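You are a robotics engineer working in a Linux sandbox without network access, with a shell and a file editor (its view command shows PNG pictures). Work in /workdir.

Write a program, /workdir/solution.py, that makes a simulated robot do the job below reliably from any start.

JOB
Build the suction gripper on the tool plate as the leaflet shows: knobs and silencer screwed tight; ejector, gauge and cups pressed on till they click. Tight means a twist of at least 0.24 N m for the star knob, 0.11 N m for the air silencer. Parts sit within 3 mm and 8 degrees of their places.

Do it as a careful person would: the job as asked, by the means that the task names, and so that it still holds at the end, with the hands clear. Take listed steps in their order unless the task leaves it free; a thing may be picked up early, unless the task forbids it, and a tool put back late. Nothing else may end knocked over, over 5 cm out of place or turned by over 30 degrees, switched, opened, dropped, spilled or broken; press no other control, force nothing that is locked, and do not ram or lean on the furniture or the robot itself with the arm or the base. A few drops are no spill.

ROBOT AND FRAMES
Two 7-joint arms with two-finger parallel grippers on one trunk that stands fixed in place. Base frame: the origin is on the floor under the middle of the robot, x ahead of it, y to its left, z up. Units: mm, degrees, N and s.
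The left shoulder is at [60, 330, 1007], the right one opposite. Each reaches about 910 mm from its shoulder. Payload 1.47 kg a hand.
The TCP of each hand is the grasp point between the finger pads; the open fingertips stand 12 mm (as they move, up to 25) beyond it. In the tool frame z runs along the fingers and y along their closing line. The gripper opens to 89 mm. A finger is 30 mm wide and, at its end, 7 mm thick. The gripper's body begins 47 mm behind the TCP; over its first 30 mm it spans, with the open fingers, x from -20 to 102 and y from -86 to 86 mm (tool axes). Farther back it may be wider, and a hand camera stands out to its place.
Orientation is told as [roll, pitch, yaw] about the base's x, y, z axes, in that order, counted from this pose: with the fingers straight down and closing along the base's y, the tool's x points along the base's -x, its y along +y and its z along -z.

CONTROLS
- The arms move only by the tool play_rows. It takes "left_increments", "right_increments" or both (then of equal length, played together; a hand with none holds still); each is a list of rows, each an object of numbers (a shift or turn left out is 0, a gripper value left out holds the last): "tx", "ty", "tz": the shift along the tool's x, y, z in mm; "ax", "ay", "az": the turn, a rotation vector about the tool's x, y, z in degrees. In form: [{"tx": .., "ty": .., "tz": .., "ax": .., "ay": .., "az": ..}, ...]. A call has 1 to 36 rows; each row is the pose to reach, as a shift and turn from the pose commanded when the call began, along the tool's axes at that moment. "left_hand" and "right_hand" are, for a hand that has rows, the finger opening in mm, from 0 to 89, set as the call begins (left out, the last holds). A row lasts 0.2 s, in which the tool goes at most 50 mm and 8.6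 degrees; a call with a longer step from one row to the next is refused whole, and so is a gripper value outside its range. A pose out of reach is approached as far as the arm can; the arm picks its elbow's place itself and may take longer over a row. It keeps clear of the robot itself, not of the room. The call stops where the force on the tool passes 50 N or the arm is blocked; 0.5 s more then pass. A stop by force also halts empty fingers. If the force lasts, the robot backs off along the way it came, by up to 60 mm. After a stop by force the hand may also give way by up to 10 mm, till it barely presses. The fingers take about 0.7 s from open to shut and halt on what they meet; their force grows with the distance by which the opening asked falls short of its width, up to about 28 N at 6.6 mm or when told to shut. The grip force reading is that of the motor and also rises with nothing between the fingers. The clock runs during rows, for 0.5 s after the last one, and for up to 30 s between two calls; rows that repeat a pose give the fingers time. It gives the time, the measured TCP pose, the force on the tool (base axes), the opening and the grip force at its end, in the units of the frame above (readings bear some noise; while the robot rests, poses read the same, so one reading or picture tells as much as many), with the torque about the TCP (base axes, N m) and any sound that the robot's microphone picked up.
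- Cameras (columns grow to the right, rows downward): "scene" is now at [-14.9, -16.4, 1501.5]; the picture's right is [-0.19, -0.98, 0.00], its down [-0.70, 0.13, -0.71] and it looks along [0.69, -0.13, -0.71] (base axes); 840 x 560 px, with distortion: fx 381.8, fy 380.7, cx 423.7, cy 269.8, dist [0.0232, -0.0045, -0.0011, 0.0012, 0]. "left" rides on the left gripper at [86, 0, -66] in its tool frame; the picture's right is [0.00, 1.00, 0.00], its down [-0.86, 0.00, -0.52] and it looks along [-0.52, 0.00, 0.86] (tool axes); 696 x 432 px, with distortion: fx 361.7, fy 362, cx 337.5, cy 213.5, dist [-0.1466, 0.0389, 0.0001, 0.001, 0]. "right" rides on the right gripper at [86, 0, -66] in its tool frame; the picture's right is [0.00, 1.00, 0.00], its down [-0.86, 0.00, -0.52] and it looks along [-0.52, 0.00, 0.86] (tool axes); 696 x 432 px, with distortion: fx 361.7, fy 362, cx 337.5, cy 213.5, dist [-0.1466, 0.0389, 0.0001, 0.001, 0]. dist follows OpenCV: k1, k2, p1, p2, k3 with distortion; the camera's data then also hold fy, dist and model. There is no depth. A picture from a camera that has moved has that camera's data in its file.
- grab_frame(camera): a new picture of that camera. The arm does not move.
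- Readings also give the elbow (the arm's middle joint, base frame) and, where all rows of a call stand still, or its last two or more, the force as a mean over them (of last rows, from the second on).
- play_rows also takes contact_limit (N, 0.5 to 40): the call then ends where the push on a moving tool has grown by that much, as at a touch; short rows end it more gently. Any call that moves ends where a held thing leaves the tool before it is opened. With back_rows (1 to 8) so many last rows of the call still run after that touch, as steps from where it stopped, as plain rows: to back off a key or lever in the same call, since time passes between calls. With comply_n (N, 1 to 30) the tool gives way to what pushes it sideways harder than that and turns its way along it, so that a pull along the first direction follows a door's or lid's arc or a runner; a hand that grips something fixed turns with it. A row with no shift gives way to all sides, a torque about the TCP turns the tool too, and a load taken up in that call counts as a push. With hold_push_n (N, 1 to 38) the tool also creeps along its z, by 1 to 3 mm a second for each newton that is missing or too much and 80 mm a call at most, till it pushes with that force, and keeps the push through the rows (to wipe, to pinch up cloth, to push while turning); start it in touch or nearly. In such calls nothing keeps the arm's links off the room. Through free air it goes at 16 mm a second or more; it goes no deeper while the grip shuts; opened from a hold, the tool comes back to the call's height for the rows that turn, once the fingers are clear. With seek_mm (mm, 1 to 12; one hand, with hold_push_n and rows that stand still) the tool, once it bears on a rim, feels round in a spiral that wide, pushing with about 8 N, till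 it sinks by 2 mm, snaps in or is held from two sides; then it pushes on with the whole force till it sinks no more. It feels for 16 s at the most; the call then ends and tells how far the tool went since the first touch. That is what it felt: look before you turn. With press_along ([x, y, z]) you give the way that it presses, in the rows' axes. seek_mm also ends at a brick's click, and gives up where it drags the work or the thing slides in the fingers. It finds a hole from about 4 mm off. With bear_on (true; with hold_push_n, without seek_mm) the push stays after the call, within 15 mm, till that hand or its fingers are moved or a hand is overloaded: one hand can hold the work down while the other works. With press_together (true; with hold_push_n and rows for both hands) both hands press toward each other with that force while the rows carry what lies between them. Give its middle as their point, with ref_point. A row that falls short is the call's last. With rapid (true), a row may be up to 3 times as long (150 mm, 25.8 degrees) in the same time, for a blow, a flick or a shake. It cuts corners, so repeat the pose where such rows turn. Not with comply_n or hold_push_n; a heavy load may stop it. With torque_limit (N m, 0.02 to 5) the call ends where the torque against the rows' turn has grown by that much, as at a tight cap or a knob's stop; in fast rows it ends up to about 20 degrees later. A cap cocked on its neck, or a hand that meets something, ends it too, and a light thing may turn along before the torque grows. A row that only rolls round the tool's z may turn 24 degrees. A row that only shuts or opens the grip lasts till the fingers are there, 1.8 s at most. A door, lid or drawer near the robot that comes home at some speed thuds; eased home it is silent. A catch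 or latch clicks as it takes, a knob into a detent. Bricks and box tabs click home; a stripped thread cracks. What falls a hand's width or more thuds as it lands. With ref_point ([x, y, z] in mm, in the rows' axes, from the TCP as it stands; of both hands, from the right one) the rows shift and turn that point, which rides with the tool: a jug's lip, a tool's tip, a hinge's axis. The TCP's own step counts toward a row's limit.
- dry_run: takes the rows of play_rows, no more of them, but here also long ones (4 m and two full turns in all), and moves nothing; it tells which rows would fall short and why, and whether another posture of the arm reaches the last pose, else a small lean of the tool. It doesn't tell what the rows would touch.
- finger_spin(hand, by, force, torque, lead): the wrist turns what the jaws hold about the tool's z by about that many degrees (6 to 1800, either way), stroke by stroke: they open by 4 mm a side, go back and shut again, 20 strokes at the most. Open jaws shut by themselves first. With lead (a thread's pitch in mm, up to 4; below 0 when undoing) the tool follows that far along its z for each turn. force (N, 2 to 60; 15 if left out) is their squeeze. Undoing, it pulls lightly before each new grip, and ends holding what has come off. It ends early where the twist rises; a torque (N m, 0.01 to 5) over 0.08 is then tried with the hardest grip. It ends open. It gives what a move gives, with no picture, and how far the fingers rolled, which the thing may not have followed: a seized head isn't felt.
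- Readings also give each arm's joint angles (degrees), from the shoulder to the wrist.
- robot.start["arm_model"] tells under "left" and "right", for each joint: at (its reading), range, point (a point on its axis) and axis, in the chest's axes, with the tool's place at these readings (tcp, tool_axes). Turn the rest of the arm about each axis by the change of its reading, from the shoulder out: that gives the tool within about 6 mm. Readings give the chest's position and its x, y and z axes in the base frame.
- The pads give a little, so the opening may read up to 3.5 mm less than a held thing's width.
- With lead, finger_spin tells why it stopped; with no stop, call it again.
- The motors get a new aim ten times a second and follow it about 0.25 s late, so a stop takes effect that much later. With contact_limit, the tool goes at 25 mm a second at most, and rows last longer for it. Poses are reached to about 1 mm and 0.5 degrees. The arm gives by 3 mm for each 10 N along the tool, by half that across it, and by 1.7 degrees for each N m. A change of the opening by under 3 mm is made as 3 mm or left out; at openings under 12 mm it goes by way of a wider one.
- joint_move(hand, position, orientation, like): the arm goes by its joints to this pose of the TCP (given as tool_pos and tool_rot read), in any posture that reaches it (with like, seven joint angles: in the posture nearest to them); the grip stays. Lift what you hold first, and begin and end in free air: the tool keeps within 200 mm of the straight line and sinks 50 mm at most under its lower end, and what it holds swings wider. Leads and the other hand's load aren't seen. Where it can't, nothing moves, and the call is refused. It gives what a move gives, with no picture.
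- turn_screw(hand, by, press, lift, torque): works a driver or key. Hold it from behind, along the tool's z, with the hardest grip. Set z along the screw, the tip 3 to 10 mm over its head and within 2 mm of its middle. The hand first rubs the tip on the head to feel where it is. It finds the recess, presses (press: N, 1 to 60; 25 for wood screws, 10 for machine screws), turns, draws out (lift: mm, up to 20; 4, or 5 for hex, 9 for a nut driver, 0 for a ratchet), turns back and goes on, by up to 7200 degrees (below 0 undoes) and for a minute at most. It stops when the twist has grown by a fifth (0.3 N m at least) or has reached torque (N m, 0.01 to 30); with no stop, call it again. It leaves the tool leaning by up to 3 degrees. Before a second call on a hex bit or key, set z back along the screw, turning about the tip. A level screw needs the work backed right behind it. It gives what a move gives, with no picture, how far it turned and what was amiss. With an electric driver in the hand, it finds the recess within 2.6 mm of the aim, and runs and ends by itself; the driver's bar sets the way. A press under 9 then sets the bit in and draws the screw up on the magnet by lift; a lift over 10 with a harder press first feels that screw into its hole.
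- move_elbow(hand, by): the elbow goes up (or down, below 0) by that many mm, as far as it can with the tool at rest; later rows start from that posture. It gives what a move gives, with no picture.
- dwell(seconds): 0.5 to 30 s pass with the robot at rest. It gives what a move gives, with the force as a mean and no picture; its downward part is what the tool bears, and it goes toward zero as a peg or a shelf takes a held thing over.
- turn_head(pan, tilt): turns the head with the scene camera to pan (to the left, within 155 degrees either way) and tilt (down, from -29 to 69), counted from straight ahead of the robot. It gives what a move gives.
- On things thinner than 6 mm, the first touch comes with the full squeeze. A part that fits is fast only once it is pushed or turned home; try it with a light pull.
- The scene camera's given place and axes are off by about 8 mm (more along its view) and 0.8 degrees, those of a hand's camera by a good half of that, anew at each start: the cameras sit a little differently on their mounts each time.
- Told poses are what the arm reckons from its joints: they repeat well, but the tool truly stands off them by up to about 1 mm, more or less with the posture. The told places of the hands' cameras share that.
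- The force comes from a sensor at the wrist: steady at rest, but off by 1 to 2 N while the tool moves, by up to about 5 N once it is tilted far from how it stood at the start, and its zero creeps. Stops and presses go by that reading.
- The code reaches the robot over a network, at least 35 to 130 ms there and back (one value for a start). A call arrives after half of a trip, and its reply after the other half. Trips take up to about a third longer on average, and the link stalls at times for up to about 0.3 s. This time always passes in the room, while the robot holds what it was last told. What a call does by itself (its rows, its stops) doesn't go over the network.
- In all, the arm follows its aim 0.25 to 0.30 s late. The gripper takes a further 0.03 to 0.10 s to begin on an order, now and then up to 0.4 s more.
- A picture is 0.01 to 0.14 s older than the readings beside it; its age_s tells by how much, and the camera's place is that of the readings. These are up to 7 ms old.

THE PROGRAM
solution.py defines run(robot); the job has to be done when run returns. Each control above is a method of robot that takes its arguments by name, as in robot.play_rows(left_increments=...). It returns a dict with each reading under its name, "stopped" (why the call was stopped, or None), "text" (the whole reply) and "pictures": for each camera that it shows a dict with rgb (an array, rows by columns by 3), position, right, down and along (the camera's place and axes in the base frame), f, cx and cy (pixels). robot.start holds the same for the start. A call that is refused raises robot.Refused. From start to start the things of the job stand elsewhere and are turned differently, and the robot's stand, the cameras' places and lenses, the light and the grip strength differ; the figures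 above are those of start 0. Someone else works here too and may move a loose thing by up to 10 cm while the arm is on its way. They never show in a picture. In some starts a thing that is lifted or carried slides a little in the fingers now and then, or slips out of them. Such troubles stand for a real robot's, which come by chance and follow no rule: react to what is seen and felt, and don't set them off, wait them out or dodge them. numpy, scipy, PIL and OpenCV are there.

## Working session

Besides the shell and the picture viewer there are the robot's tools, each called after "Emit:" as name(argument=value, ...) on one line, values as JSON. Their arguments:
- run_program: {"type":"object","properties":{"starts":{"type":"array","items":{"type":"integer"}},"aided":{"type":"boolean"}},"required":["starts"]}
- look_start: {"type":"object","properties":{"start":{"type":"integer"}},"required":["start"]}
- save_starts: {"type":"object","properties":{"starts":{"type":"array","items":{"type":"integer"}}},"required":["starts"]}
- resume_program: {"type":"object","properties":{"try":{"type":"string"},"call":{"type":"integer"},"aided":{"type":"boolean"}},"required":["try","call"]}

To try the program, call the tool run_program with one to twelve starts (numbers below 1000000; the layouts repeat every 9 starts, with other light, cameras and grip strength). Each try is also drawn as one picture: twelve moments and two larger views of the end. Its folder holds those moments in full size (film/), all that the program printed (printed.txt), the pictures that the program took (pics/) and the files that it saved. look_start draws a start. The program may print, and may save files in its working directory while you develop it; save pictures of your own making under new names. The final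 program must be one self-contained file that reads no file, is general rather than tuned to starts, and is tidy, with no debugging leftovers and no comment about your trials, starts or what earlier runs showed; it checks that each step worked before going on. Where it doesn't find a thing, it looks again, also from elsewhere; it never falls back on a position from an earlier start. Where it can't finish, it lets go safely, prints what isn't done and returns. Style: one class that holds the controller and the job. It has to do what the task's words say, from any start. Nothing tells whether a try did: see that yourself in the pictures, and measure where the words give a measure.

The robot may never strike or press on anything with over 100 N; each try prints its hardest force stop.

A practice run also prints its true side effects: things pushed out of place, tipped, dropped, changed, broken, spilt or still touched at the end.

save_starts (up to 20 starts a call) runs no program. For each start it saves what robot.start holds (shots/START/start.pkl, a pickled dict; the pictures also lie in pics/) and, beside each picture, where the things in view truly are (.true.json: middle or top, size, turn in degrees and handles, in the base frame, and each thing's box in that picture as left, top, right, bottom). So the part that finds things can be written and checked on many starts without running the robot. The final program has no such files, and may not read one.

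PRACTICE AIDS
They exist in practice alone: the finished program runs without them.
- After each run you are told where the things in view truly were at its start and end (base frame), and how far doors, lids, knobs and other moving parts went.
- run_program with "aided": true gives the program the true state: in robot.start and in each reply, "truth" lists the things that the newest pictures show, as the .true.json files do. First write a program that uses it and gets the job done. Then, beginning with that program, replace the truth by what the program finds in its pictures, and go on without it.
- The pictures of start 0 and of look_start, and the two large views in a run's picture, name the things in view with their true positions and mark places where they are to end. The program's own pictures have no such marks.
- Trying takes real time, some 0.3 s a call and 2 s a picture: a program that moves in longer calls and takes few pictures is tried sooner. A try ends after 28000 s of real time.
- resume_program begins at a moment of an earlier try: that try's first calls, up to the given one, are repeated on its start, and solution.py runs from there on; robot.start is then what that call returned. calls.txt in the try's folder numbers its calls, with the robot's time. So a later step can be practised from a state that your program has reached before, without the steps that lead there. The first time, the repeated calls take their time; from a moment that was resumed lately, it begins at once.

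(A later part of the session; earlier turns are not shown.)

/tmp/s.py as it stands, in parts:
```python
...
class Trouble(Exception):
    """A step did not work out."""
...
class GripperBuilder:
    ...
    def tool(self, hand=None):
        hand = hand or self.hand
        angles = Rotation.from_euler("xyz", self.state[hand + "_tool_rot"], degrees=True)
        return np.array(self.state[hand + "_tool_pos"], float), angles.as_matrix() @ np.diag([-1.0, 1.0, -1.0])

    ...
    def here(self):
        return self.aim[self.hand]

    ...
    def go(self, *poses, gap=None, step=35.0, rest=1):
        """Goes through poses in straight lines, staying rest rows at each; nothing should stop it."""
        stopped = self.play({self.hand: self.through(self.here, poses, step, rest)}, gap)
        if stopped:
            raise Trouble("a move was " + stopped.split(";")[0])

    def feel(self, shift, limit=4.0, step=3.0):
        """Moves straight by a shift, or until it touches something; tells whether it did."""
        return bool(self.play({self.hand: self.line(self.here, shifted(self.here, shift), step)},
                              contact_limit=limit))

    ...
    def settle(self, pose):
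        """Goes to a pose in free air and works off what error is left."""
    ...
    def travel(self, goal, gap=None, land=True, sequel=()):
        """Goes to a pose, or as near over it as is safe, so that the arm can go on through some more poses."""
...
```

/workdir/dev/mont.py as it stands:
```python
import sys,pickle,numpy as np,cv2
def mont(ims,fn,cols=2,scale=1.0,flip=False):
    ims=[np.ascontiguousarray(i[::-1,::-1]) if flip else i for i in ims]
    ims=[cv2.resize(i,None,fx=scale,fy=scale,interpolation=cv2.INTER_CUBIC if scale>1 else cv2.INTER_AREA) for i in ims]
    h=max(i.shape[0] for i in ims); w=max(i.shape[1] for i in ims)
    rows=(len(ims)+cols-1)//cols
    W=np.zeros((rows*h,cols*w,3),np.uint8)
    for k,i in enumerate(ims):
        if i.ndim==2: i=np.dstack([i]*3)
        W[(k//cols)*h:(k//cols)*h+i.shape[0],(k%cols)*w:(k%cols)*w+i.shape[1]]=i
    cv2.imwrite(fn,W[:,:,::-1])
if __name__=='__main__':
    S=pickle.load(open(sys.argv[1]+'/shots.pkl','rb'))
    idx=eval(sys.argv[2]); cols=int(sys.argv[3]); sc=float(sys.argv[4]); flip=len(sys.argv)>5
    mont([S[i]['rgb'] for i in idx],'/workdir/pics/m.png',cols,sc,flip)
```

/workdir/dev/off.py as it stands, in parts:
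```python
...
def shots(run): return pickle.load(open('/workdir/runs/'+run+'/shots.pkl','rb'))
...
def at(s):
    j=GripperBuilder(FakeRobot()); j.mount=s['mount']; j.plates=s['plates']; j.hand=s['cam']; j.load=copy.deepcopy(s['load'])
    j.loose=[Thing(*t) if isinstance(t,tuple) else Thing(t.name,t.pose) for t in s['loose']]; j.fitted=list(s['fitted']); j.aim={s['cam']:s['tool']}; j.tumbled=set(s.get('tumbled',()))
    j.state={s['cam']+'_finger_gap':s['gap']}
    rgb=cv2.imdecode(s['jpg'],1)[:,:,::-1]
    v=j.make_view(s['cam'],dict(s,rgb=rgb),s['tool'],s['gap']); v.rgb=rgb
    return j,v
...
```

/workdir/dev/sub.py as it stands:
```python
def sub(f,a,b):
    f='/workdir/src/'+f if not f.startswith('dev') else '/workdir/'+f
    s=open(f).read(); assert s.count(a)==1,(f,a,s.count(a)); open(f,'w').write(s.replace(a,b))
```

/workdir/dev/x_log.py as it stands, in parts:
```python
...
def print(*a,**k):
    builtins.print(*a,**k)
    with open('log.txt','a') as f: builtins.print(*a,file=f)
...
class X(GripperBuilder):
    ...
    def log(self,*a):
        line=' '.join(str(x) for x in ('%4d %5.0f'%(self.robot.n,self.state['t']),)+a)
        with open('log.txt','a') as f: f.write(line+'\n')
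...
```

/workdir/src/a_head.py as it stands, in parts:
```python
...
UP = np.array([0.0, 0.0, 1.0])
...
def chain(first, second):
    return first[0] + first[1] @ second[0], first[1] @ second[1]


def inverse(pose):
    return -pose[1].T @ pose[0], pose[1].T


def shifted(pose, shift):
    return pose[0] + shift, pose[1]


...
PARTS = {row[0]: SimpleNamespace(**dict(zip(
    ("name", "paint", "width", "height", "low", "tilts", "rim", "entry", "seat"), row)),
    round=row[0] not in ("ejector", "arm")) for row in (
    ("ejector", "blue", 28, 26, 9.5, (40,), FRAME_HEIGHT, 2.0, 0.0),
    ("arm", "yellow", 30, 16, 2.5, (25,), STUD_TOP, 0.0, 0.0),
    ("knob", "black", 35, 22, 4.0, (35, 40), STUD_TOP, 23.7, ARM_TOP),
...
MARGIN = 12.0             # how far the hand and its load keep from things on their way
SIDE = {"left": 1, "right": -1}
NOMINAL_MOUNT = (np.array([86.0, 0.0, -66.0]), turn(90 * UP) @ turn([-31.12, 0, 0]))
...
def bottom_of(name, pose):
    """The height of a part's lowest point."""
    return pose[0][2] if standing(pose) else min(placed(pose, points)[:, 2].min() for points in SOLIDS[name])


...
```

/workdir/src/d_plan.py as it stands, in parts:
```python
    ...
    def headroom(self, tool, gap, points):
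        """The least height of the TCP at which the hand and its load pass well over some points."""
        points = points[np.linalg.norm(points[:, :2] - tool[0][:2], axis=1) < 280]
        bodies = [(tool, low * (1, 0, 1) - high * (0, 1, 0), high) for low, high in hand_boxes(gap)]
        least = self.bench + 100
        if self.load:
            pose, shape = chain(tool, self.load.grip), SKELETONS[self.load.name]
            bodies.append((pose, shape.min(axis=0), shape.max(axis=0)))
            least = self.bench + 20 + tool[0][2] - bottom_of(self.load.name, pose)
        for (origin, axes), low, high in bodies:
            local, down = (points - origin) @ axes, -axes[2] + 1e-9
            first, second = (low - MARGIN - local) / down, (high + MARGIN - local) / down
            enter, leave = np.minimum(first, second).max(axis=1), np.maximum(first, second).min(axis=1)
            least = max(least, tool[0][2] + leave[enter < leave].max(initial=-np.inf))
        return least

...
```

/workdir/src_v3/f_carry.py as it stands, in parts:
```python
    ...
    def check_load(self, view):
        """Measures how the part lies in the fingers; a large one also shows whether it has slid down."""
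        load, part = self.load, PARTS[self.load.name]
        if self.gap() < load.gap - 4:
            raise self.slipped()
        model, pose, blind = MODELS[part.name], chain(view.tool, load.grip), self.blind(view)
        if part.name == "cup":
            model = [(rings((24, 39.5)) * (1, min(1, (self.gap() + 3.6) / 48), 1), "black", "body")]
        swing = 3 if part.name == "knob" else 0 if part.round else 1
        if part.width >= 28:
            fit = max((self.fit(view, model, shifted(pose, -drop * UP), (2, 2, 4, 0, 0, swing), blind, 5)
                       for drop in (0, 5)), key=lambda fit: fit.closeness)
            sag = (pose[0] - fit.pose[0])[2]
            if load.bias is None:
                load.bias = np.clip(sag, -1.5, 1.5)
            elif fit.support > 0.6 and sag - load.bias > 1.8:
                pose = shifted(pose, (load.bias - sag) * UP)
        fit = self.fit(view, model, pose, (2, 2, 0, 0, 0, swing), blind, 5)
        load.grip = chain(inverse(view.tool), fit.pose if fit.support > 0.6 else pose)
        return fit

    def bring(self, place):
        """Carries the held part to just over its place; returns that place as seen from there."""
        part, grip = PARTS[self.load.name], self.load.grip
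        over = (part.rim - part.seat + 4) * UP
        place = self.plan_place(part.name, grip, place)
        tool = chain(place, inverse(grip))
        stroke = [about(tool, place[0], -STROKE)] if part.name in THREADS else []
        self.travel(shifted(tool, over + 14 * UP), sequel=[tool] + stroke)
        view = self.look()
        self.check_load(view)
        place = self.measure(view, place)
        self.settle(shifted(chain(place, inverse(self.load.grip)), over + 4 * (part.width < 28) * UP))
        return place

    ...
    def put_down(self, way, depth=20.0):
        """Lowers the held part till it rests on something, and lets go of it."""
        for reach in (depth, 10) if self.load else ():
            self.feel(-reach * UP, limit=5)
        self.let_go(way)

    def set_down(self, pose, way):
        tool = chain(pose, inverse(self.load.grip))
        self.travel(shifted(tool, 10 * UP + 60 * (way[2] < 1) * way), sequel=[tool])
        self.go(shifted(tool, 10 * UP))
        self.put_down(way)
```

View /workdir/pics/m.png

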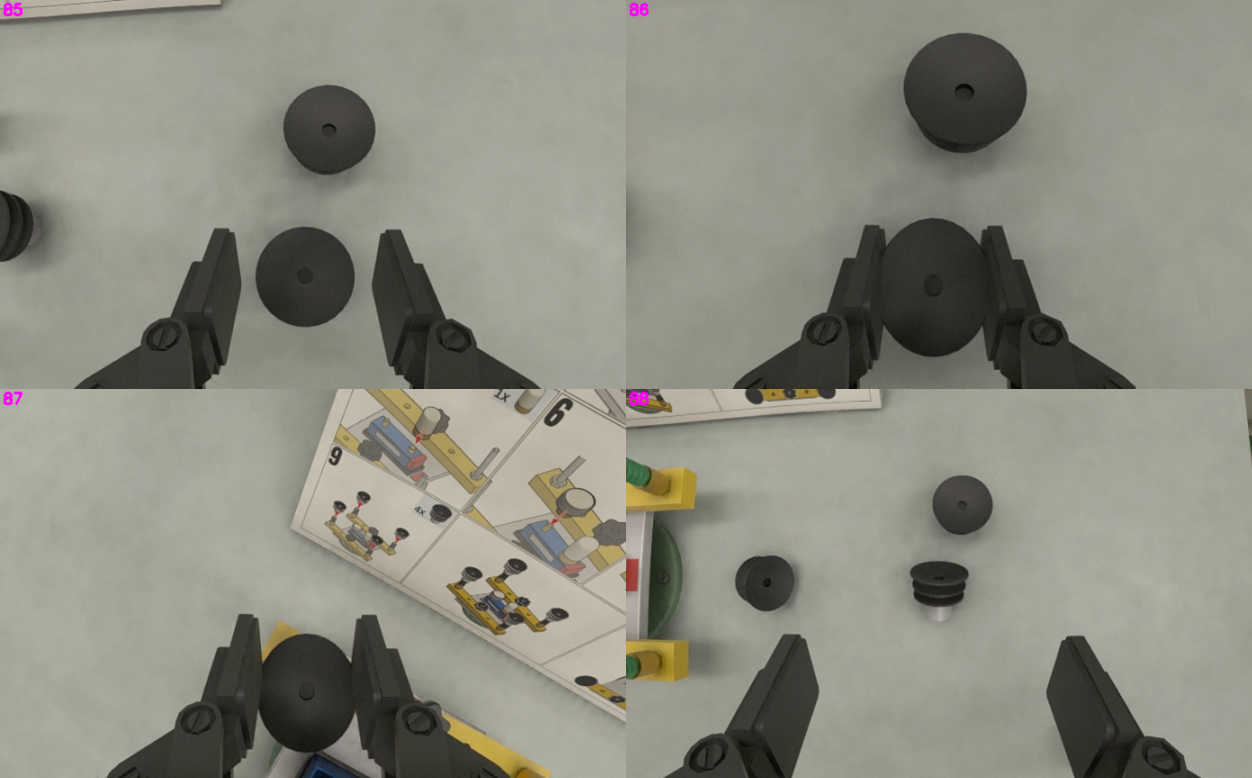

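```bash
cd /workdir; python3 - <<'E'
import glob,re
for f in sorted(glob.glob('runs/0[23]*_start*/log.txt')):
    name=None
    for l in open(f):
        m=re.search(r'(pick|SHIFT|TIP) (\w+)',l)
        if m: name=m.group(2)
        m=re.search(r'load #(\d+) \[(.*?)\].*sup (\S+).*true \[(.*?)\] tilt (\d+)',l)
        if m:
            a=[float(x) for x in m.group(2).split()]; t=[float(x) for x in m.group(4).split()]
            if abs(t[2]+a[2])>2.2 or int(m.group(5))>4: print(f[5:-8],name,l.strip()[:140])
        elif re.search(r'load #',l):
            m=re.search(r'load #(\d+) \[(.*?)\].*sup ([\d.]+)',l); a=[float(x) for x in m.group(2).split()]
            if abs(a[2])>1 or float(m.group(3))<0.6: print(f[5:-8],name,l.strip()[:140])
        if 'left the tool' in l: print(f[5:-8],name,'SLIP',l.strip()[:10],l.strip()[-45:])
E
```

```text
023_start5 knob 47    69    load #19 [0.2 0.4 0. ] sup 0.83/115 gap 34.3  true [-0.7 -0.7 10.4] tilt 1
023_start5 knob 69    95    load #24 [0.4 0.  0. ] sup 0.79/112 gap 34.3  true [-0.1  0.3 10.1] tilt 1
023_start5 arm 179   233    load #48 [-0.   0.2  0. ] sup 1.00/146 gap 29.9  true [-0.7  0.  37.1] tilt 0
023_start5 cup 202   262    load #53 [ 0.3 -0.5  0. ] sup 0.97/74 gap 37.6  true [-0.6  0.1 20. ] tilt 1
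023_start5 cup 224   288    load #58 [ 0.8 -0.1 -0. ] sup 0.92/73 gap 37.2  true [-0.2  0.6 20. ] tilt 1
023_start5 cup 246   314    load #63 [ 0.2 -0.5  0. ] sup 0.84/68 gap 37.2  true [-0.1  1.  20.1] tilt 2
023_start5 bush 268   339    load #68 [ 0.3 -0.4  0. ] sup 0.77/78 gap 18.4  true [-0.5  0.3  7.4] tilt 0
023_start5 bush 290   366    load #73 [-0.  -0.5  0. ] sup 0.78/79 gap 18.4  true [-0.2  0.1  7.4] tilt 0
023_start5 spring 312   394    load #78 [-0.4 -0.9 -0. ] sup 0.68/37 gap 16.3  true [-0.3  0.6 12.5] tilt 0
023_start5 spring 334   421    load #83 [ 0.  -0.7  0. ] sup 0.87/39 gap 16.8  true [-0.2  0.3 13.5] tilt 0
023_start6 knob 50    72    load #21 [-0.2  0.2  0. ] sup 0.73/119 gap 35.3  true [ 0.1 -0.1 10.8] tilt 1
023_start6 knob 72   100    load #26 [ 0.1 -0.  -0. ] sup 0.75/116 gap 34.4  true [-0.  -0.1 10.8] tilt 1
023_start6 arm 160   211    load #46 [ 0.   0.2 -0. ] sup 1.00/145 gap 30.1  true [-0.6 -0.  37.5] tilt 0
023_start6 cup 183   240    load #51 [ 0.3 -0.5  0. ] sup 0.98/92 gap 37.6  true [ 0.3 -0.7 20.8] tilt 1
023_start6 cup 203   264    load #56 [-0.  -0.1  0. ] sup 1.00/91 gap 37.3  true [ 0.7  0.6 20.9] tilt 2
023_start6 cup 223   290    load #61 [-0.1 -0.2  0. ] sup 0.99/90 gap 37.3  true [ 0.7  0.1 20.9] tilt 0
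023_start6 bush 245   315    load #66 [-0.2 -0.4  0. ] sup 0.90/71 gap 18.7  true [0.  0.1 7.8] tilt 0
023_start6 bush 268   349    load #71 [-0.3 -0.2  0. ] sup 0.97/71 gap 18.7  true [-0.1 -0.4  7.9] tilt 0
023_start6 spring 290   374    load #76 [ 0.1 -0.4  0. ] sup 0.61/33 gap 16.7  true [ 0.8 -0.2 13. ] tilt 0
023_start6 spring 310   400    load #81 [ 0.4 -0.3  0. ] sup 0.62/34 gap 16.4  true [-0.6 -0.3 13. ] tilt 0
023_start7 knob 46    66    load #18 [ 0.1 -0.1 -0. ] sup 0.78/120 gap 34.6  true [ 0.3  0.2 11.2] tilt 0
023_start7 knob 68    93    load #23 [-0.2  0.2  0. ] sup 0.74/117 gap 34.3  true [ 0.1  0.8 11.1] tilt 1
023_start7 arm 170   237    load #54 [-0.   0.1  0. ] sup 1.00/142 gap 30.0  true [ 0.2  0.2 37.6] tilt 0
023_start7 cup 193   266    load #59 [0.3 0.2 0. ] sup 1.00/94 gap 37.6  true [ 0.6  0.1 21.1] tilt 0
023_start7 cup 215   290    load #64 [ 0.3 -0.1  0. ] sup 0.96/92 gap 37.3  true [ 0.4  0.2 21.3] tilt 0
023_start7 cup 237   316    load #69 [-0.2  0.1 -0. ] sup 0.97/93 gap 37.3  true [ 0.5 -0.  21.3] tilt 0
023_start7 bush 259   342    load #74 [0.7 0.2 0. ] sup 0.91/74 gap 18.8  true [0.6 0.6 8.4] tilt 0
023_start7 bush 281   368    load #79 [-0.2 -0.   0. ] sup 0.86/73 gap 18.8  true [ 0.9 -0.2  8.5] tilt 0
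023_start7 spring 303   394    load #84 [ 0.2 -0.2  0. ] sup 0.62/34 gap 16.8  true [ 0.2  0.8 13.7] tilt 0
023_start7 spring 322   418    load #89 [-0.  -0.2  0. ] sup 0.65/34 gap 16.5  true [ 0.9  0.3 13.7] tilt 0
023_start8 knob 49    72    load #19 [-0.2  0.1  0. ] sup 0.86/111 gap 34.4  true [-0.3  0.3 11.1] tilt 1
023_start8 knob 81   113    load #26 [-0.2 -0.3  0. ] sup 0.85/115 gap 34.8  true [-0.5  0.7 11.1] tilt 0
023_start8 arm 221   315    load #63 [-0.3 -0.1  0. ] sup 0.92/154 gap 30.0  true [-0.3  0.2 37.8] tilt 0
023_start8 cup 244   346    load #68 [ 0.  -0.5  0. ] sup 1.00/71 gap 36.6  true [-0.1  0.6 20.7] tilt 1
023_start8 cup 266   374    load #73 [ 0.2 -0.1 -0. ] sup 1.00/79 gap 37.4  true [-0.   0.4 20.8] tilt 0
023_start8 cup 288   405    load #78 [ 0.4 -0.3  0. ] sup 1.00/79 gap 37.7  true [ 0.4  0.8 20.7] tilt 0
023_start8 bush 310   433    load #83 [ 0.5 -0.1  0. ] sup 0.77/81 gap 18.9  true [-0.4  0.3  8.3] tilt 0
023_start8 bush 332   460    load #88 [ 0.2 -0.2  0. ] sup 0.76/82 gap 18.9  true [-0.3  0.4  8.3] tilt 0
023_start8 spring 354   487    load #93 [-0.1 -0.5  0. ] sup 0.63/38 gap 16.3  true [ 0.1  0.3 13.6] tilt 0
023_start8 spring 375   514    load #98 [0. 0. 0.] sup 0.59/39 gap 16.6  true [-0.2  0.2 13.5] tilt 0
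024_start4 arm 46    65    load #18 [0.2 0.5 0. ] sup 0.99/147 gap 30.0  true [-0.7 -0.9 37.1] tilt 0
024_start4 arm 49    71    load #19 [-0.1 -0.  -0. ] sup 0.99/147 gap 30.0  true [-1.1  0.6 37.5] tilt 0
024_start4 arm 73   111    load #20 [0. 0. 0.] sup 1.00/147 gap 30.0  true [-1.1 -0.1 37.3] tilt 0
024_start4 arm 97   197    load #21 [ 0.  -0.1 -0. ] sup 0.96/147 gap 30.0  true [-1.  -0.5 38.7] tilt 1
024_start4 knob 117   227    load #24 [ 0.1  0.6 -0. ] sup 0.73/112 gap 34.9  true [-0.4 -0.7 10.6] tilt 0
024_start4 knob 120   233    load #25 [-0. -0.  0.] sup 0.68/112 gap 34.9  true [-0.2 -0.   9.9] tilt 0
024_start4 knob 161   311    load #26 [0.7 0.  0. ] sup 0.68/109 gap 34.0  true [-1.4 -0.5  8.1] tilt 0
024_start4 knob 197   437    load #27 [-1.6 -0.2  0. ] sup 0.71/107 gap 34.0  true [-1.1 -0.8  8.6] tilt 0
024_start5 arm 47    68    load #18 [0.8 0.1 0. ] sup 1.00/146 gap 29.9  true [-0.6 -0.3 37. ] tilt 0
024_start5 arm 50    74    load #19 [-0.1 -0.   0. ] sup 1.00/146 gap 29.9  true [ 0.1  0.  36.3] tilt 0
024_start5 arm 72   109    load #20 [ 0. -0. -0.] sup 1.00/146 gap 29.9  true [ 0.1  0.1 37.2] tilt 0
024_start5 arm 90   152    load #21 [-0.   0.1 -0. ] sup 1.00/145 gap 29.9  true [-0.2  0.1 37. ] tilt 1
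024_start5 knob 110   183    load #24 [0.  0.3 0. ] sup 0.80/116 gap 34.3  true [-0.6 -0.3 10.6] tilt 1
024_start5 knob 113   190    load #25 [0. 0. 0.] sup 0.75/115 gap 34.3  true [-0.4 -0.1 10.7] tilt 1
024_start5 knob 154   269    load #26 [-0.1 -0.1  0. ] sup 0.76/114 gap 34.3  true [-0.5 -0.1  9.9] tilt 0
024_start5 knob 190   401    load #27 [ 0.8  0.1 -0. ] sup 0.76/115 gap 34.3  true [-0.5  0.   9.9] tilt 1
025_start0 arm SLIP 159   247  red one'] [671.9 115.5 843.9] by travel bring
026_start0 bush SLIP 576  1084   one'] [ 607.8 -172.1  844. ] by travel bring
026_start5 arm SLIP 188   294  d one'] [669.9 141.6 798.9] by settle pick_up
028_start1 bush SLIP 584  1047   one'] [ 629.1 -199.   812.8] by handle fetch
028_start1 bush SLIP 605  1080   one'] [ 643.5 -194.9  797.8] by handle fetch
028_start2 arm 147   210    load #31 [-0.   0.3 -6.7] bias -0.7 sup 0.93/162 gap 30.0  true [-0.5  0.9  0.1] tilt 1
028_start3 arm SLIP 194   279   one'] [542.1 130.5 787.2] by travel set_down
028_start3 knob SLIP 247   353  red one'] [647.4 239.1 792.3] by travel bring
028_start3 silencer 551   997    load #64 [0. 0. 0.] bias 0.0 sup 0.49/49 gap 24.8
028_start5 silencer SLIP 604  1054  red one'] [764.9 103.7 906.4] by travel bring
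028_start8 arm 180   261    load #34 [-0.   0.3 -5. ] bias -0.6 sup 0.99/168 gap 30.0  true [-0.3  0.4  1.1] tilt 1
028_start8 spring 812  1400    load #96 [0.8 0.1 0. ] bias 0.0 sup 0.89/37 gap 16.3  true [ 0.5 -0.4 -3.7] tilt 0
029_start10 arm 121   164    load #31 [-0.   0.2 -6.3] bias -0.8 sup 0.95/180 gap 30.0  true [-0.8  0.4  1. ] tilt 1
029_start10 arm 173   252    load #39 [-0.1  0.3 -4.3] bias -0.6 sup 0.99/171 gap 30.0  true [-0.6  0.2  1.7] tilt 0
029_start10 knob SLIP 199   288  ed one'] [719.5  51.9 867. ] by travel travel
029_start10 silencer 504   944    load #63 [ 0. -0. -0.] bias 0.0 sup 0.48/48 gap 24.9
029_start13 ejector 61    80    load #20 [ 0.2 -0.2  0. ] bias -1.3 sup 0.85/209 gap 28.1  true [-0.4 -0.8  7.2] tilt 0
029_start16 silencer 410   821    load #44 [-0.  0. -0.] bias 0.0 sup 0.41/61 gap 24.8
029_start17 silencer 445   828    load #48 [ 0.  0. -0.] bias 0.0 sup 0.56/52 gap 24.9
029_start17 gauge 515   974    load #51 [-0.  0. -0.] bias -1.5 sup 0.50/82 gap 35.5
029_start17 gauge 518   979    load #52 [ 0.4 -0.1 -1.9] bias -1.5 sup 0.75/84 gap 35.5
029_start9 arm SLIP 180   231  ed one'] [697.1 114.1 895.9] by travel travel
029_start9 silencer 513   855    load #51 [ 0. -0.  0.] bias 0.0 sup 0.51/53 gap 24.8
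029_start9 silencer 516   861    load #52 [0. 0. 0.] bias 0.0 sup 0.47/53 gap 24.8
030_start18 silencer 445   867    load #48 [0. 0. 0.] bias 0.0 sup 0.53/51 gap 25.0
030_start23 ejector 57    74    load #19 [-0.1 -0.3 -3.2] bias -0.8 sup 0.82/227 gap 28.1
030_start23 silencer 440   844    load #46 [0. 0. 0.] bias 0.0 sup 0.53/58 gap 24.8
030_start23 silencer 443   850    load #47 [ 0. -0.  0.] bias 0.0 sup 0.49/59 gap 24.8
030_start23 cup 744  1318    load #87 [ 0. -0.  0.] bias 1.0 sup 0.12/88 gap 37.4  true [ -9.8  -5.1 -19.1] tilt 2
030_start24 ejector 59    81    load #19 [-0.  -0.2 -3.1] bias -1.4 sup 0.79/238 gap 27.9
030_start24 silencer 463   879    load #50 [0. 0. 0.] bias 0.0 sup 0.57/54 gap 24.8
030_start24 gauge 534  1031    load #54 [-0.8 -0.4 -2.6] bias 0.3 sup 0.98/83 gap 35.2
030_start25 silencer 417   800    load #45 [0. 0. 0.] bias 0.0 sup 0.56/52 gap 24.4
030_start26 gauge 515   989    load #51 [0. 0. 0.] bias -1.5 sup 0.54/85 gap 35.6
030_start27 knob SLIP 180   265  ed one'] [633.2 225.2 792.2] by travel travel
```

```bash
cd /workdir; python3 - <<'E'
import sys; sys.path.insert(0,'dev')
from sub import sub
sub('f_carry.py','''        if part.width >= 28:
            fit = max((self.fit(view, model, shifted(pose, -drop * UP), (2, 2, 4, 0, 0, swing), blind, 5)
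                       for drop in (0, 5)), key=lambda fit: fit.closeness)
            sag = (pose[0] - fit.pose[0])[2]
            if load.bias is None:
                load.bias = np.clip(sag, -1.5, 1.5)
            elif fit.support > 0.6 and sag - load.bias > 1.8:
                pose = shifted(pose, (load.bias - sag) * UP)
        fit = self.fit(view, model, pose, (2, 2, 0, 0, 0, swing), blind, 5)
''','''        drops = (0,) if load.bias is None else range(0, min(part.height, 21), 5)
        fit = max((self.fit(view, model, shifted(pose, -drop * UP), (3, 3, 4, 0, 0, swing), blind, 8 if drop else 5)
                   for drop in drops), key=lambda fit: fit.closeness)
        sag = (pose[0] - fit.pose[0])[2]
        self.dbg = (sag, load.bias, fit.support)
        if load.bias is None:
            load.bias = np.clip(sag, -1.5, 1.5)
        elif fit.support > 0.6 and sag - load.bias > (1.8 if part.width >= 28 else 5):
            pose = shifted(fit.pose, load.bias * UP)
        fit = self.fit(view, model, pose, (2, 2, 0, 0, 0, swing), blind, 5)
''')
E
cat > dev/t42.py <<'E'
from off import *
import os,collections
R=collections.defaultdict(list)
for d in sorted(glob.glob('/workdir/runs/0*_start*')):
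    run=os.path.basename(d)
    if int(run[:3])<28: continue
    S=shots(run); bias=None
    for i,s in enumerate(S):
        if not s['load'] or s['by'] not in('handle','bring'): continue
        j,v=at(s); L=j.load
        if s['by']=='bring': L.bias=bias
        g=chain(v.tool,L.grip); f=j.check_load(v); q=chain(v.tool,L.grip)
        if s['by']=='handle': bias=L.bias; continue
        T=[t for t in s['truth'] if t['name'].split()[-1]==L.name and np.linalg.norm(np.array(t['centre'][:2])-q[0][:2])<25]
        tz=T[0]['centre'][2]-g[0][2]-(37.5 if L.name=='arm' else PARTS[L.name].height/2) if T else np.nan
        sag,b,sup=j.dbg; R[L.name].append(sag-b if sup>0.6 else np.nan)
        if sag-b>1.8 or tz<-2.5: print(run,i,L.name,'sag %.1f bias %.1f sup %.2f true %.1f'%(sag,b,sup,tz),q[0]-g[0],'%.2f'%f.support)
for n,r in R.items(): print(n,len(r),np.isnan(r).sum(),np.nanpercentile(r,[0,5,50,95,100]))
E
cd dev; export OMP_NUM_THREADS=1; time python3 t42.py; ls /tmp/finds_*
```

```text
028_start1 60 bush sag 0.5 bias -1.4 sup 0.79 true -1.0 [0.13 0.06 0.  ] 0.79
028_start2 31 arm sag 6.0 bias -0.8 sup 0.91 true -6.6 [-0.04  0.31 -6.76] 0.92
028_start3 80 bush sag 0.4 bias -1.5 sup 0.74 true 1.2 [0.15 0.02 0.  ] 0.73
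028_start3 84 bush sag 1.3 bias -1.5 sup 0.82 true 1.0 [0.34 0.09 0.  ] 0.79
028_start3 96 spring sag 3.3 bias 0.9 sup 0.97 true 0.9 [0.21 0.05 0.  ] 0.89
028_start3 100 spring sag 3.5 bias 1.5 sup 0.92 true -0.2 [ 0.2  -0.09  0.  ] 0.78
028_start6 50 silencer sag 5.6 bias -1.5 sup 0.62 true nan [ 0.1  -0.19 -7.05] 0.48
028_start6 77 spring sag 2.8 bias 0.7 sup 0.97 true -0.4 [0.13 0.14 0.  ] 1.00
028_start6 81 spring sag 3.7 bias 1.5 sup 0.94 true 0.3 [0.13 0.03 0.  ] 0.86
028_start6 85 spring sag 4.7 bias 1.5 sup 0.97 true -0.1 [ 0.29  0.04 -0.  ] 0.63
028_start7 83 silencer sag 4.1 bias -0.7 sup 0.73 true nan [0.19 0.03 0.  ] 0.62
028_start8 34 arm sag 4.4 bias -0.8 sup 1.00 true -3.9 [-0.02  0.33 -5.16] 0.98
028_start8 55 bush sag 2.8 bias -1.5 sup 0.68 true -0.5 [ 0.01 -0.14  0.  ] 0.67
028_start8 96 spring sag 2.6 bias -1.0 sup 0.92 true -3.7 [0.82 0.06 0.  ] 0.84
029_start10 31 arm sag 5.5 bias -0.9 sup 0.92 true -5.3 [-0.05  0.25 -6.37] 0.93
029_start10 39 arm sag 3.8 bias -0.6 sup 0.99 true -2.6 [-0.07  0.37 -4.37] 0.99
029_start10 97 spring sag 3.3 bias 1.5 sup 0.97 true -0.9 [-0.07  0.17  0.  ] 0.94
029_start11 52 bush sag 1.6 bias -0.3 sup 0.70 true -0.1 [-0.11 -0.16  0.  ] 0.73
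029_start11 60 bush sag 1.9 bias -1.1 sup 0.69 true -0.1 [0.16 0.12 0.  ] 0.75
029_start13 71 bush sag 0.6 bias -1.5 sup 0.86 true -0.5 [0.13 0.05 0.  ] 0.85
029_start14 85 spring sag 3.7 bias 1.5 sup 0.97 true -0.9 [ 0.07 -0.09  0.  ] 0.70
029_start16 44 silencer sag 3.9 bias -1.5 sup 0.66 true nan [-0.3  -0.11 -5.36] 0.57
029_start17 56 bush sag 1.4 bias -0.5 sup 0.76 true -0.1 [ 0.08 -0.05  0.  ] 0.76
029_start17 68 bush sag 2.5 bias -1.5 sup 0.85 true -0.1 [0.26 0.06 0.  ] 0.77
029_start17 80 spring sag 2.8 bias 0.2 sup 0.94 true -0.1 [0.09 0.12 0.  ] 0.83
029_start17 84 spring sag 1.2 bias -1.5 sup 1.00 true -0.1 [ 0.11 -0.01  0.  ] 1.00
029_start9 52 silencer sag 3.2 bias -1.5 sup 0.57 true nan [0. 0. 0.] 0.49
030_start18 48 silencer sag 3.9 bias -0.3 sup 0.75 true nan [0. 0. 0.] 0.55
030_start18 68 bush sag 0.7 bias -1.5 sup 0.82 true 2.2 [0.26 0.12 0.  ] 0.82
030_start18 82 spring sag 3.6 bias 0.9 sup 0.90 true 1.0 [ 0.07  0.14 -0.  ] 0.77
030_start18 86 spring sag 1.9 bias -1.5 sup 0.97 true 1.5 [-0.07  0.09 -0.  ] 1.00
030_start20 44 silencer sag 0.6 bias -1.5 sup 0.71 true nan [0.07 0.   0.  ] 0.63
030_start20 60 bush sag 2.3 bias -0.1 sup 0.79 true -0.3 [0.13 0.1  0.  ] 0.82
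030_start22 78 spring sag 3.4 bias 1.5 sup 0.94 true 0.2 [0.08 0.04 0.  ] 0.83
030_start22 82 spring sag 3.6 bias 1.5 sup 0.97 true 0.3 [0.03 0.08 0.  ] 0.82
030_start22 86 spring sag 4.4 bias 1.5 sup 0.94 true 0.3 [0.12 0.07 0.  ] 0.74
030_start23 19 ejector sag 2.7 bias -0.8 sup 0.84 true nan [-0.09 -0.34 -3.53] 0.79
030_start23 87 cup sag 7.8 bias 1.0 sup 0.42 true -19.1 [ 0. -0.  0.] 0.12
030_start24 19 ejector sag 1.8 bias -1.1 sup 0.87 true nan [-0.06 -0.18 -2.92] 0.80
030_start24 50 silencer sag 1.6 bias -0.6 sup 0.59 true nan [-0.   -0.09  0.  ] 0.65
030_start24 54 gauge sag 2.8 bias 0.2 sup 0.98 true nan [-0.79 -0.4  -2.63] 0.98
030_start24 78 spring sag 3.6 bias 1.5 sup 0.92 true 0.3 [ 0.1  -0.02  0.  ] 0.83
030_start24 82 spring sag 4.5 bias 1.5 sup 0.94 true 0.2 [ 0.13 -0.02  0.  ] 0.73
030_start24 86 spring sag 2.7 bias -0.3 sup 0.89 true 0.8 [ 0.08 -0.08  0.  ] 0.81
030_start25 57 bush sag 2.5 bias -0.9 sup 0.74 true 0.1 [0.05 0.03 0.  ] 0.71
030_start25 61 bush sag 2.1 bias 0.0 sup 0.78 true -0.3 [0.04 0.1  0.  ] 0.75
030_start26 60 bush sag 0.3 bias -1.5 sup 0.82 true 0.4 [ 0.19  0.06 -0.  ] 0.82
030_start26 68 bush sag 0.4 bias -1.5 sup 0.82 true 0.2 [0.17 0.07 0.  ] 0.83
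030_start26 80 spring sag 3.8 bias 1.5 sup 0.91 true 0.1 [0.09 0.09 0.  ] 0.79
030_start26 84 spring sag 0.5 bias -1.5 sup 1.00 true 0.3 [ 0.03 -0.05 -0.  ] 1.00
030_start27 48 silencer sag 1.8 bias -1.5 sup 0.71 true nan [0.39 0.28 0.  ] 0.70
030_start27 82 spring sag 0.8 bias -1.5 sup 1.00 true 0.9 [0.05 0.05 0.  ] 1.00
030_start29 74 spring sag 3.6 bias 1.5 sup 0.97 true 1.0 [0.04 0.05 0.  ] 0.85
030_start29 78 spring sag 3.7 bias 1.5 sup 0.97 true 1.4 [ 0.08  0.13 -0.  ] 0.85
ejector 28 0 [-0.6  -0.44  0.24  2.3   3.53]
arm 57 0 [0.35 0.58 0.85 4.53 6.76]
knob 54 0 [-1.56 -0.91 -0.13  0.09  1.45]
silencer 26 4 [-3.92 -3.59  0.97  5.33  7.05]
gauge 26 0 [-1.01 -0.76 -0.1   0.89  2.63]
bush 103 0 [-2.55 -1.91  0.34  2.4   4.32]
spring 100 0 [-1.32 -0.59  0.8   2.88  3.63]
cup 101 1 [-1.36 -1.14 -0.09  0.21  1.43]
/tmp/finds_030_start18.pkl
/tmp/finds_030_start19.pkl
/tmp/finds_030_start20.pkl
/tmp/finds_030_start21.pkl
real	1m27.424s
user	0m53.240s
sys	0m0.644s
```

```bash
cd /workdir; python3 - <<'E'
import sys; sys.path.insert(0,'dev')
from sub import sub
sub('f_carry.py','''        drops = (0,) if load.bias is None else range(0, min(part.height, 21), 5)
        fit = max((self.fit(view, model, shifted(pose, -drop * UP), (3, 3, 4, 0, 0, swing), blind, 8 if drop else 5)
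                   for drop in drops), key=lambda fit: fit.closeness)
        sag = (pose[0] - fit.pose[0])[2]
        self.dbg = (sag, load.bias, fit.support)
        if load.bias is None:
            load.bias = np.clip(sag, -1.5, 1.5)
        elif fit.support > 0.6 and sag - load.bias > (1.8 if part.width >= 28 else 5):
            pose = shifted(fit.pose, load.bias * UP)
        fit = self.fit(view, model, pose, (2, 2, 0, 0, 0, swing), blind, 5)
        load.grip = chain(inverse(view.tool), fit.pose if fit.support > 0.6 else pose)
        return fit
''','''        if part.width >= 28:
            fit = max((self.fit(view, model, shifted(pose, -drop * UP), (2, 2, 4, 0, 0, swing), blind, 5)
                       for drop in range(0, min(part.height, 21), 5)), key=lambda fit: fit.closeness)
            sag = (pose[0] - fit.pose[0])[2]
            if load.bias is None:
                load.bias = np.clip(sag, -1.5, 1.5)
            elif fit.support > 0.6 and sag - load.bias > 1.8:
                pose = shifted(fit.pose, load.bias * UP)
        fit = self.fit(view, model, pose, (2, 2, 0, 0, 0, swing), blind, 5)
        load.grip = chain(inverse(view.tool), fit.pose if fit.support > 0.6 else pose)
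        if fit.support < 0.25:
            raise Trouble(f"the {part.name} has shifted in the fingers")
        return fit
''')
sub('f_carry.py','''        over = (part.rim - part.seat + 4) * UP
''','''        rim = (part.rim - part.seat) * UP
''')
sub('f_carry.py','''        self.travel(shifted(tool, over + 14 * UP), sequel=[tool] + stroke)
''','''        self.travel(shifted(tool, rim + (MARGIN + SAG) * UP), sequel=[tool] + stroke)
''')
sub('f_carry.py','''        self.settle(shifted(chain(place, inverse(self.load.grip)), over + 4 * (part.width < 28) * UP))
''','''        tool = shifted(chain(place, inverse(self.load.grip)), rim + (4 if part.width >= 28 else 8) * UP)
        if self.feel(tool[0] - self.here[0], limit=6, step=5):
            raise Trouble(f"the {part.name} has slid down in the fingers")
        self.settle(tool)
''')
sub('f_carry.py','''        self.travel(shifted(tool, 10 * UP + 60 * (way[2] < 1) * way), sequel=[tool])
        self.go(shifted(tool, 10 * UP))
        self.put_down(way)
''','''        over = shifted(tool, (MARGIN + SAG) * UP)
        self.travel(shifted(over, 60 * (way[2] < 1) * way), sequel=[tool])
        self.go(over)
        self.put_down(way, MARGIN + SAG + 10)
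''')
sub('d_plan.py','''            bodies.append((pose, shape.min(axis=0), shape.max(axis=0)))
            least = self.bench + 20 + tool[0][2] - bottom_of(self.load.name, pose)
''','''            bodies.append((shifted(pose, -SAG * UP), shape.min(axis=0), shape.max(axis=0)))
            least = self.bench + MARGIN + SAG + tool[0][2] - bottom_of(self.load.name, pose)
''')
sub('a_head.py','''SIDE = {"left": 1''','''SAG = 10.0                # and how far the load may have slid down unnoticed
SIDE = {"left": 1''')
E
grep -n "MARGIN" src/*; ls /tmp/finds_*; cat /tmp/a.log /tmp/b.log
```

```text
src/a_head.py:273:MARGIN = 12.0             # how far the hand and its load keep from things on their way
src/d_plan.py:39:            least = self.bench + MARGIN + SAG + tool[0][2] - bottom_of(self.load.name, pose)
src/d_plan.py:42:            first, second = (low - MARGIN - local) / down, (high + MARGIN - local) / down
src/f_carry.py:131:        self.travel(shifted(tool, rim + (MARGIN + SAG) * UP), sequel=[tool] + stroke)
src/f_carry.py:156:        over = shifted(tool, (MARGIN + SAG) * UP)
src/f_carry.py:159:        self.put_down(way, MARGIN + SAG + 10)
/tmp/finds_030_start18.pkl
/tmp/finds_030_start19.pkl
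/tmp/finds_030_start20.pkl
/tmp/finds_030_start21.pkl
/tmp/finds_030_start22.pkl
/tmp/finds_030_start27.pkl
```

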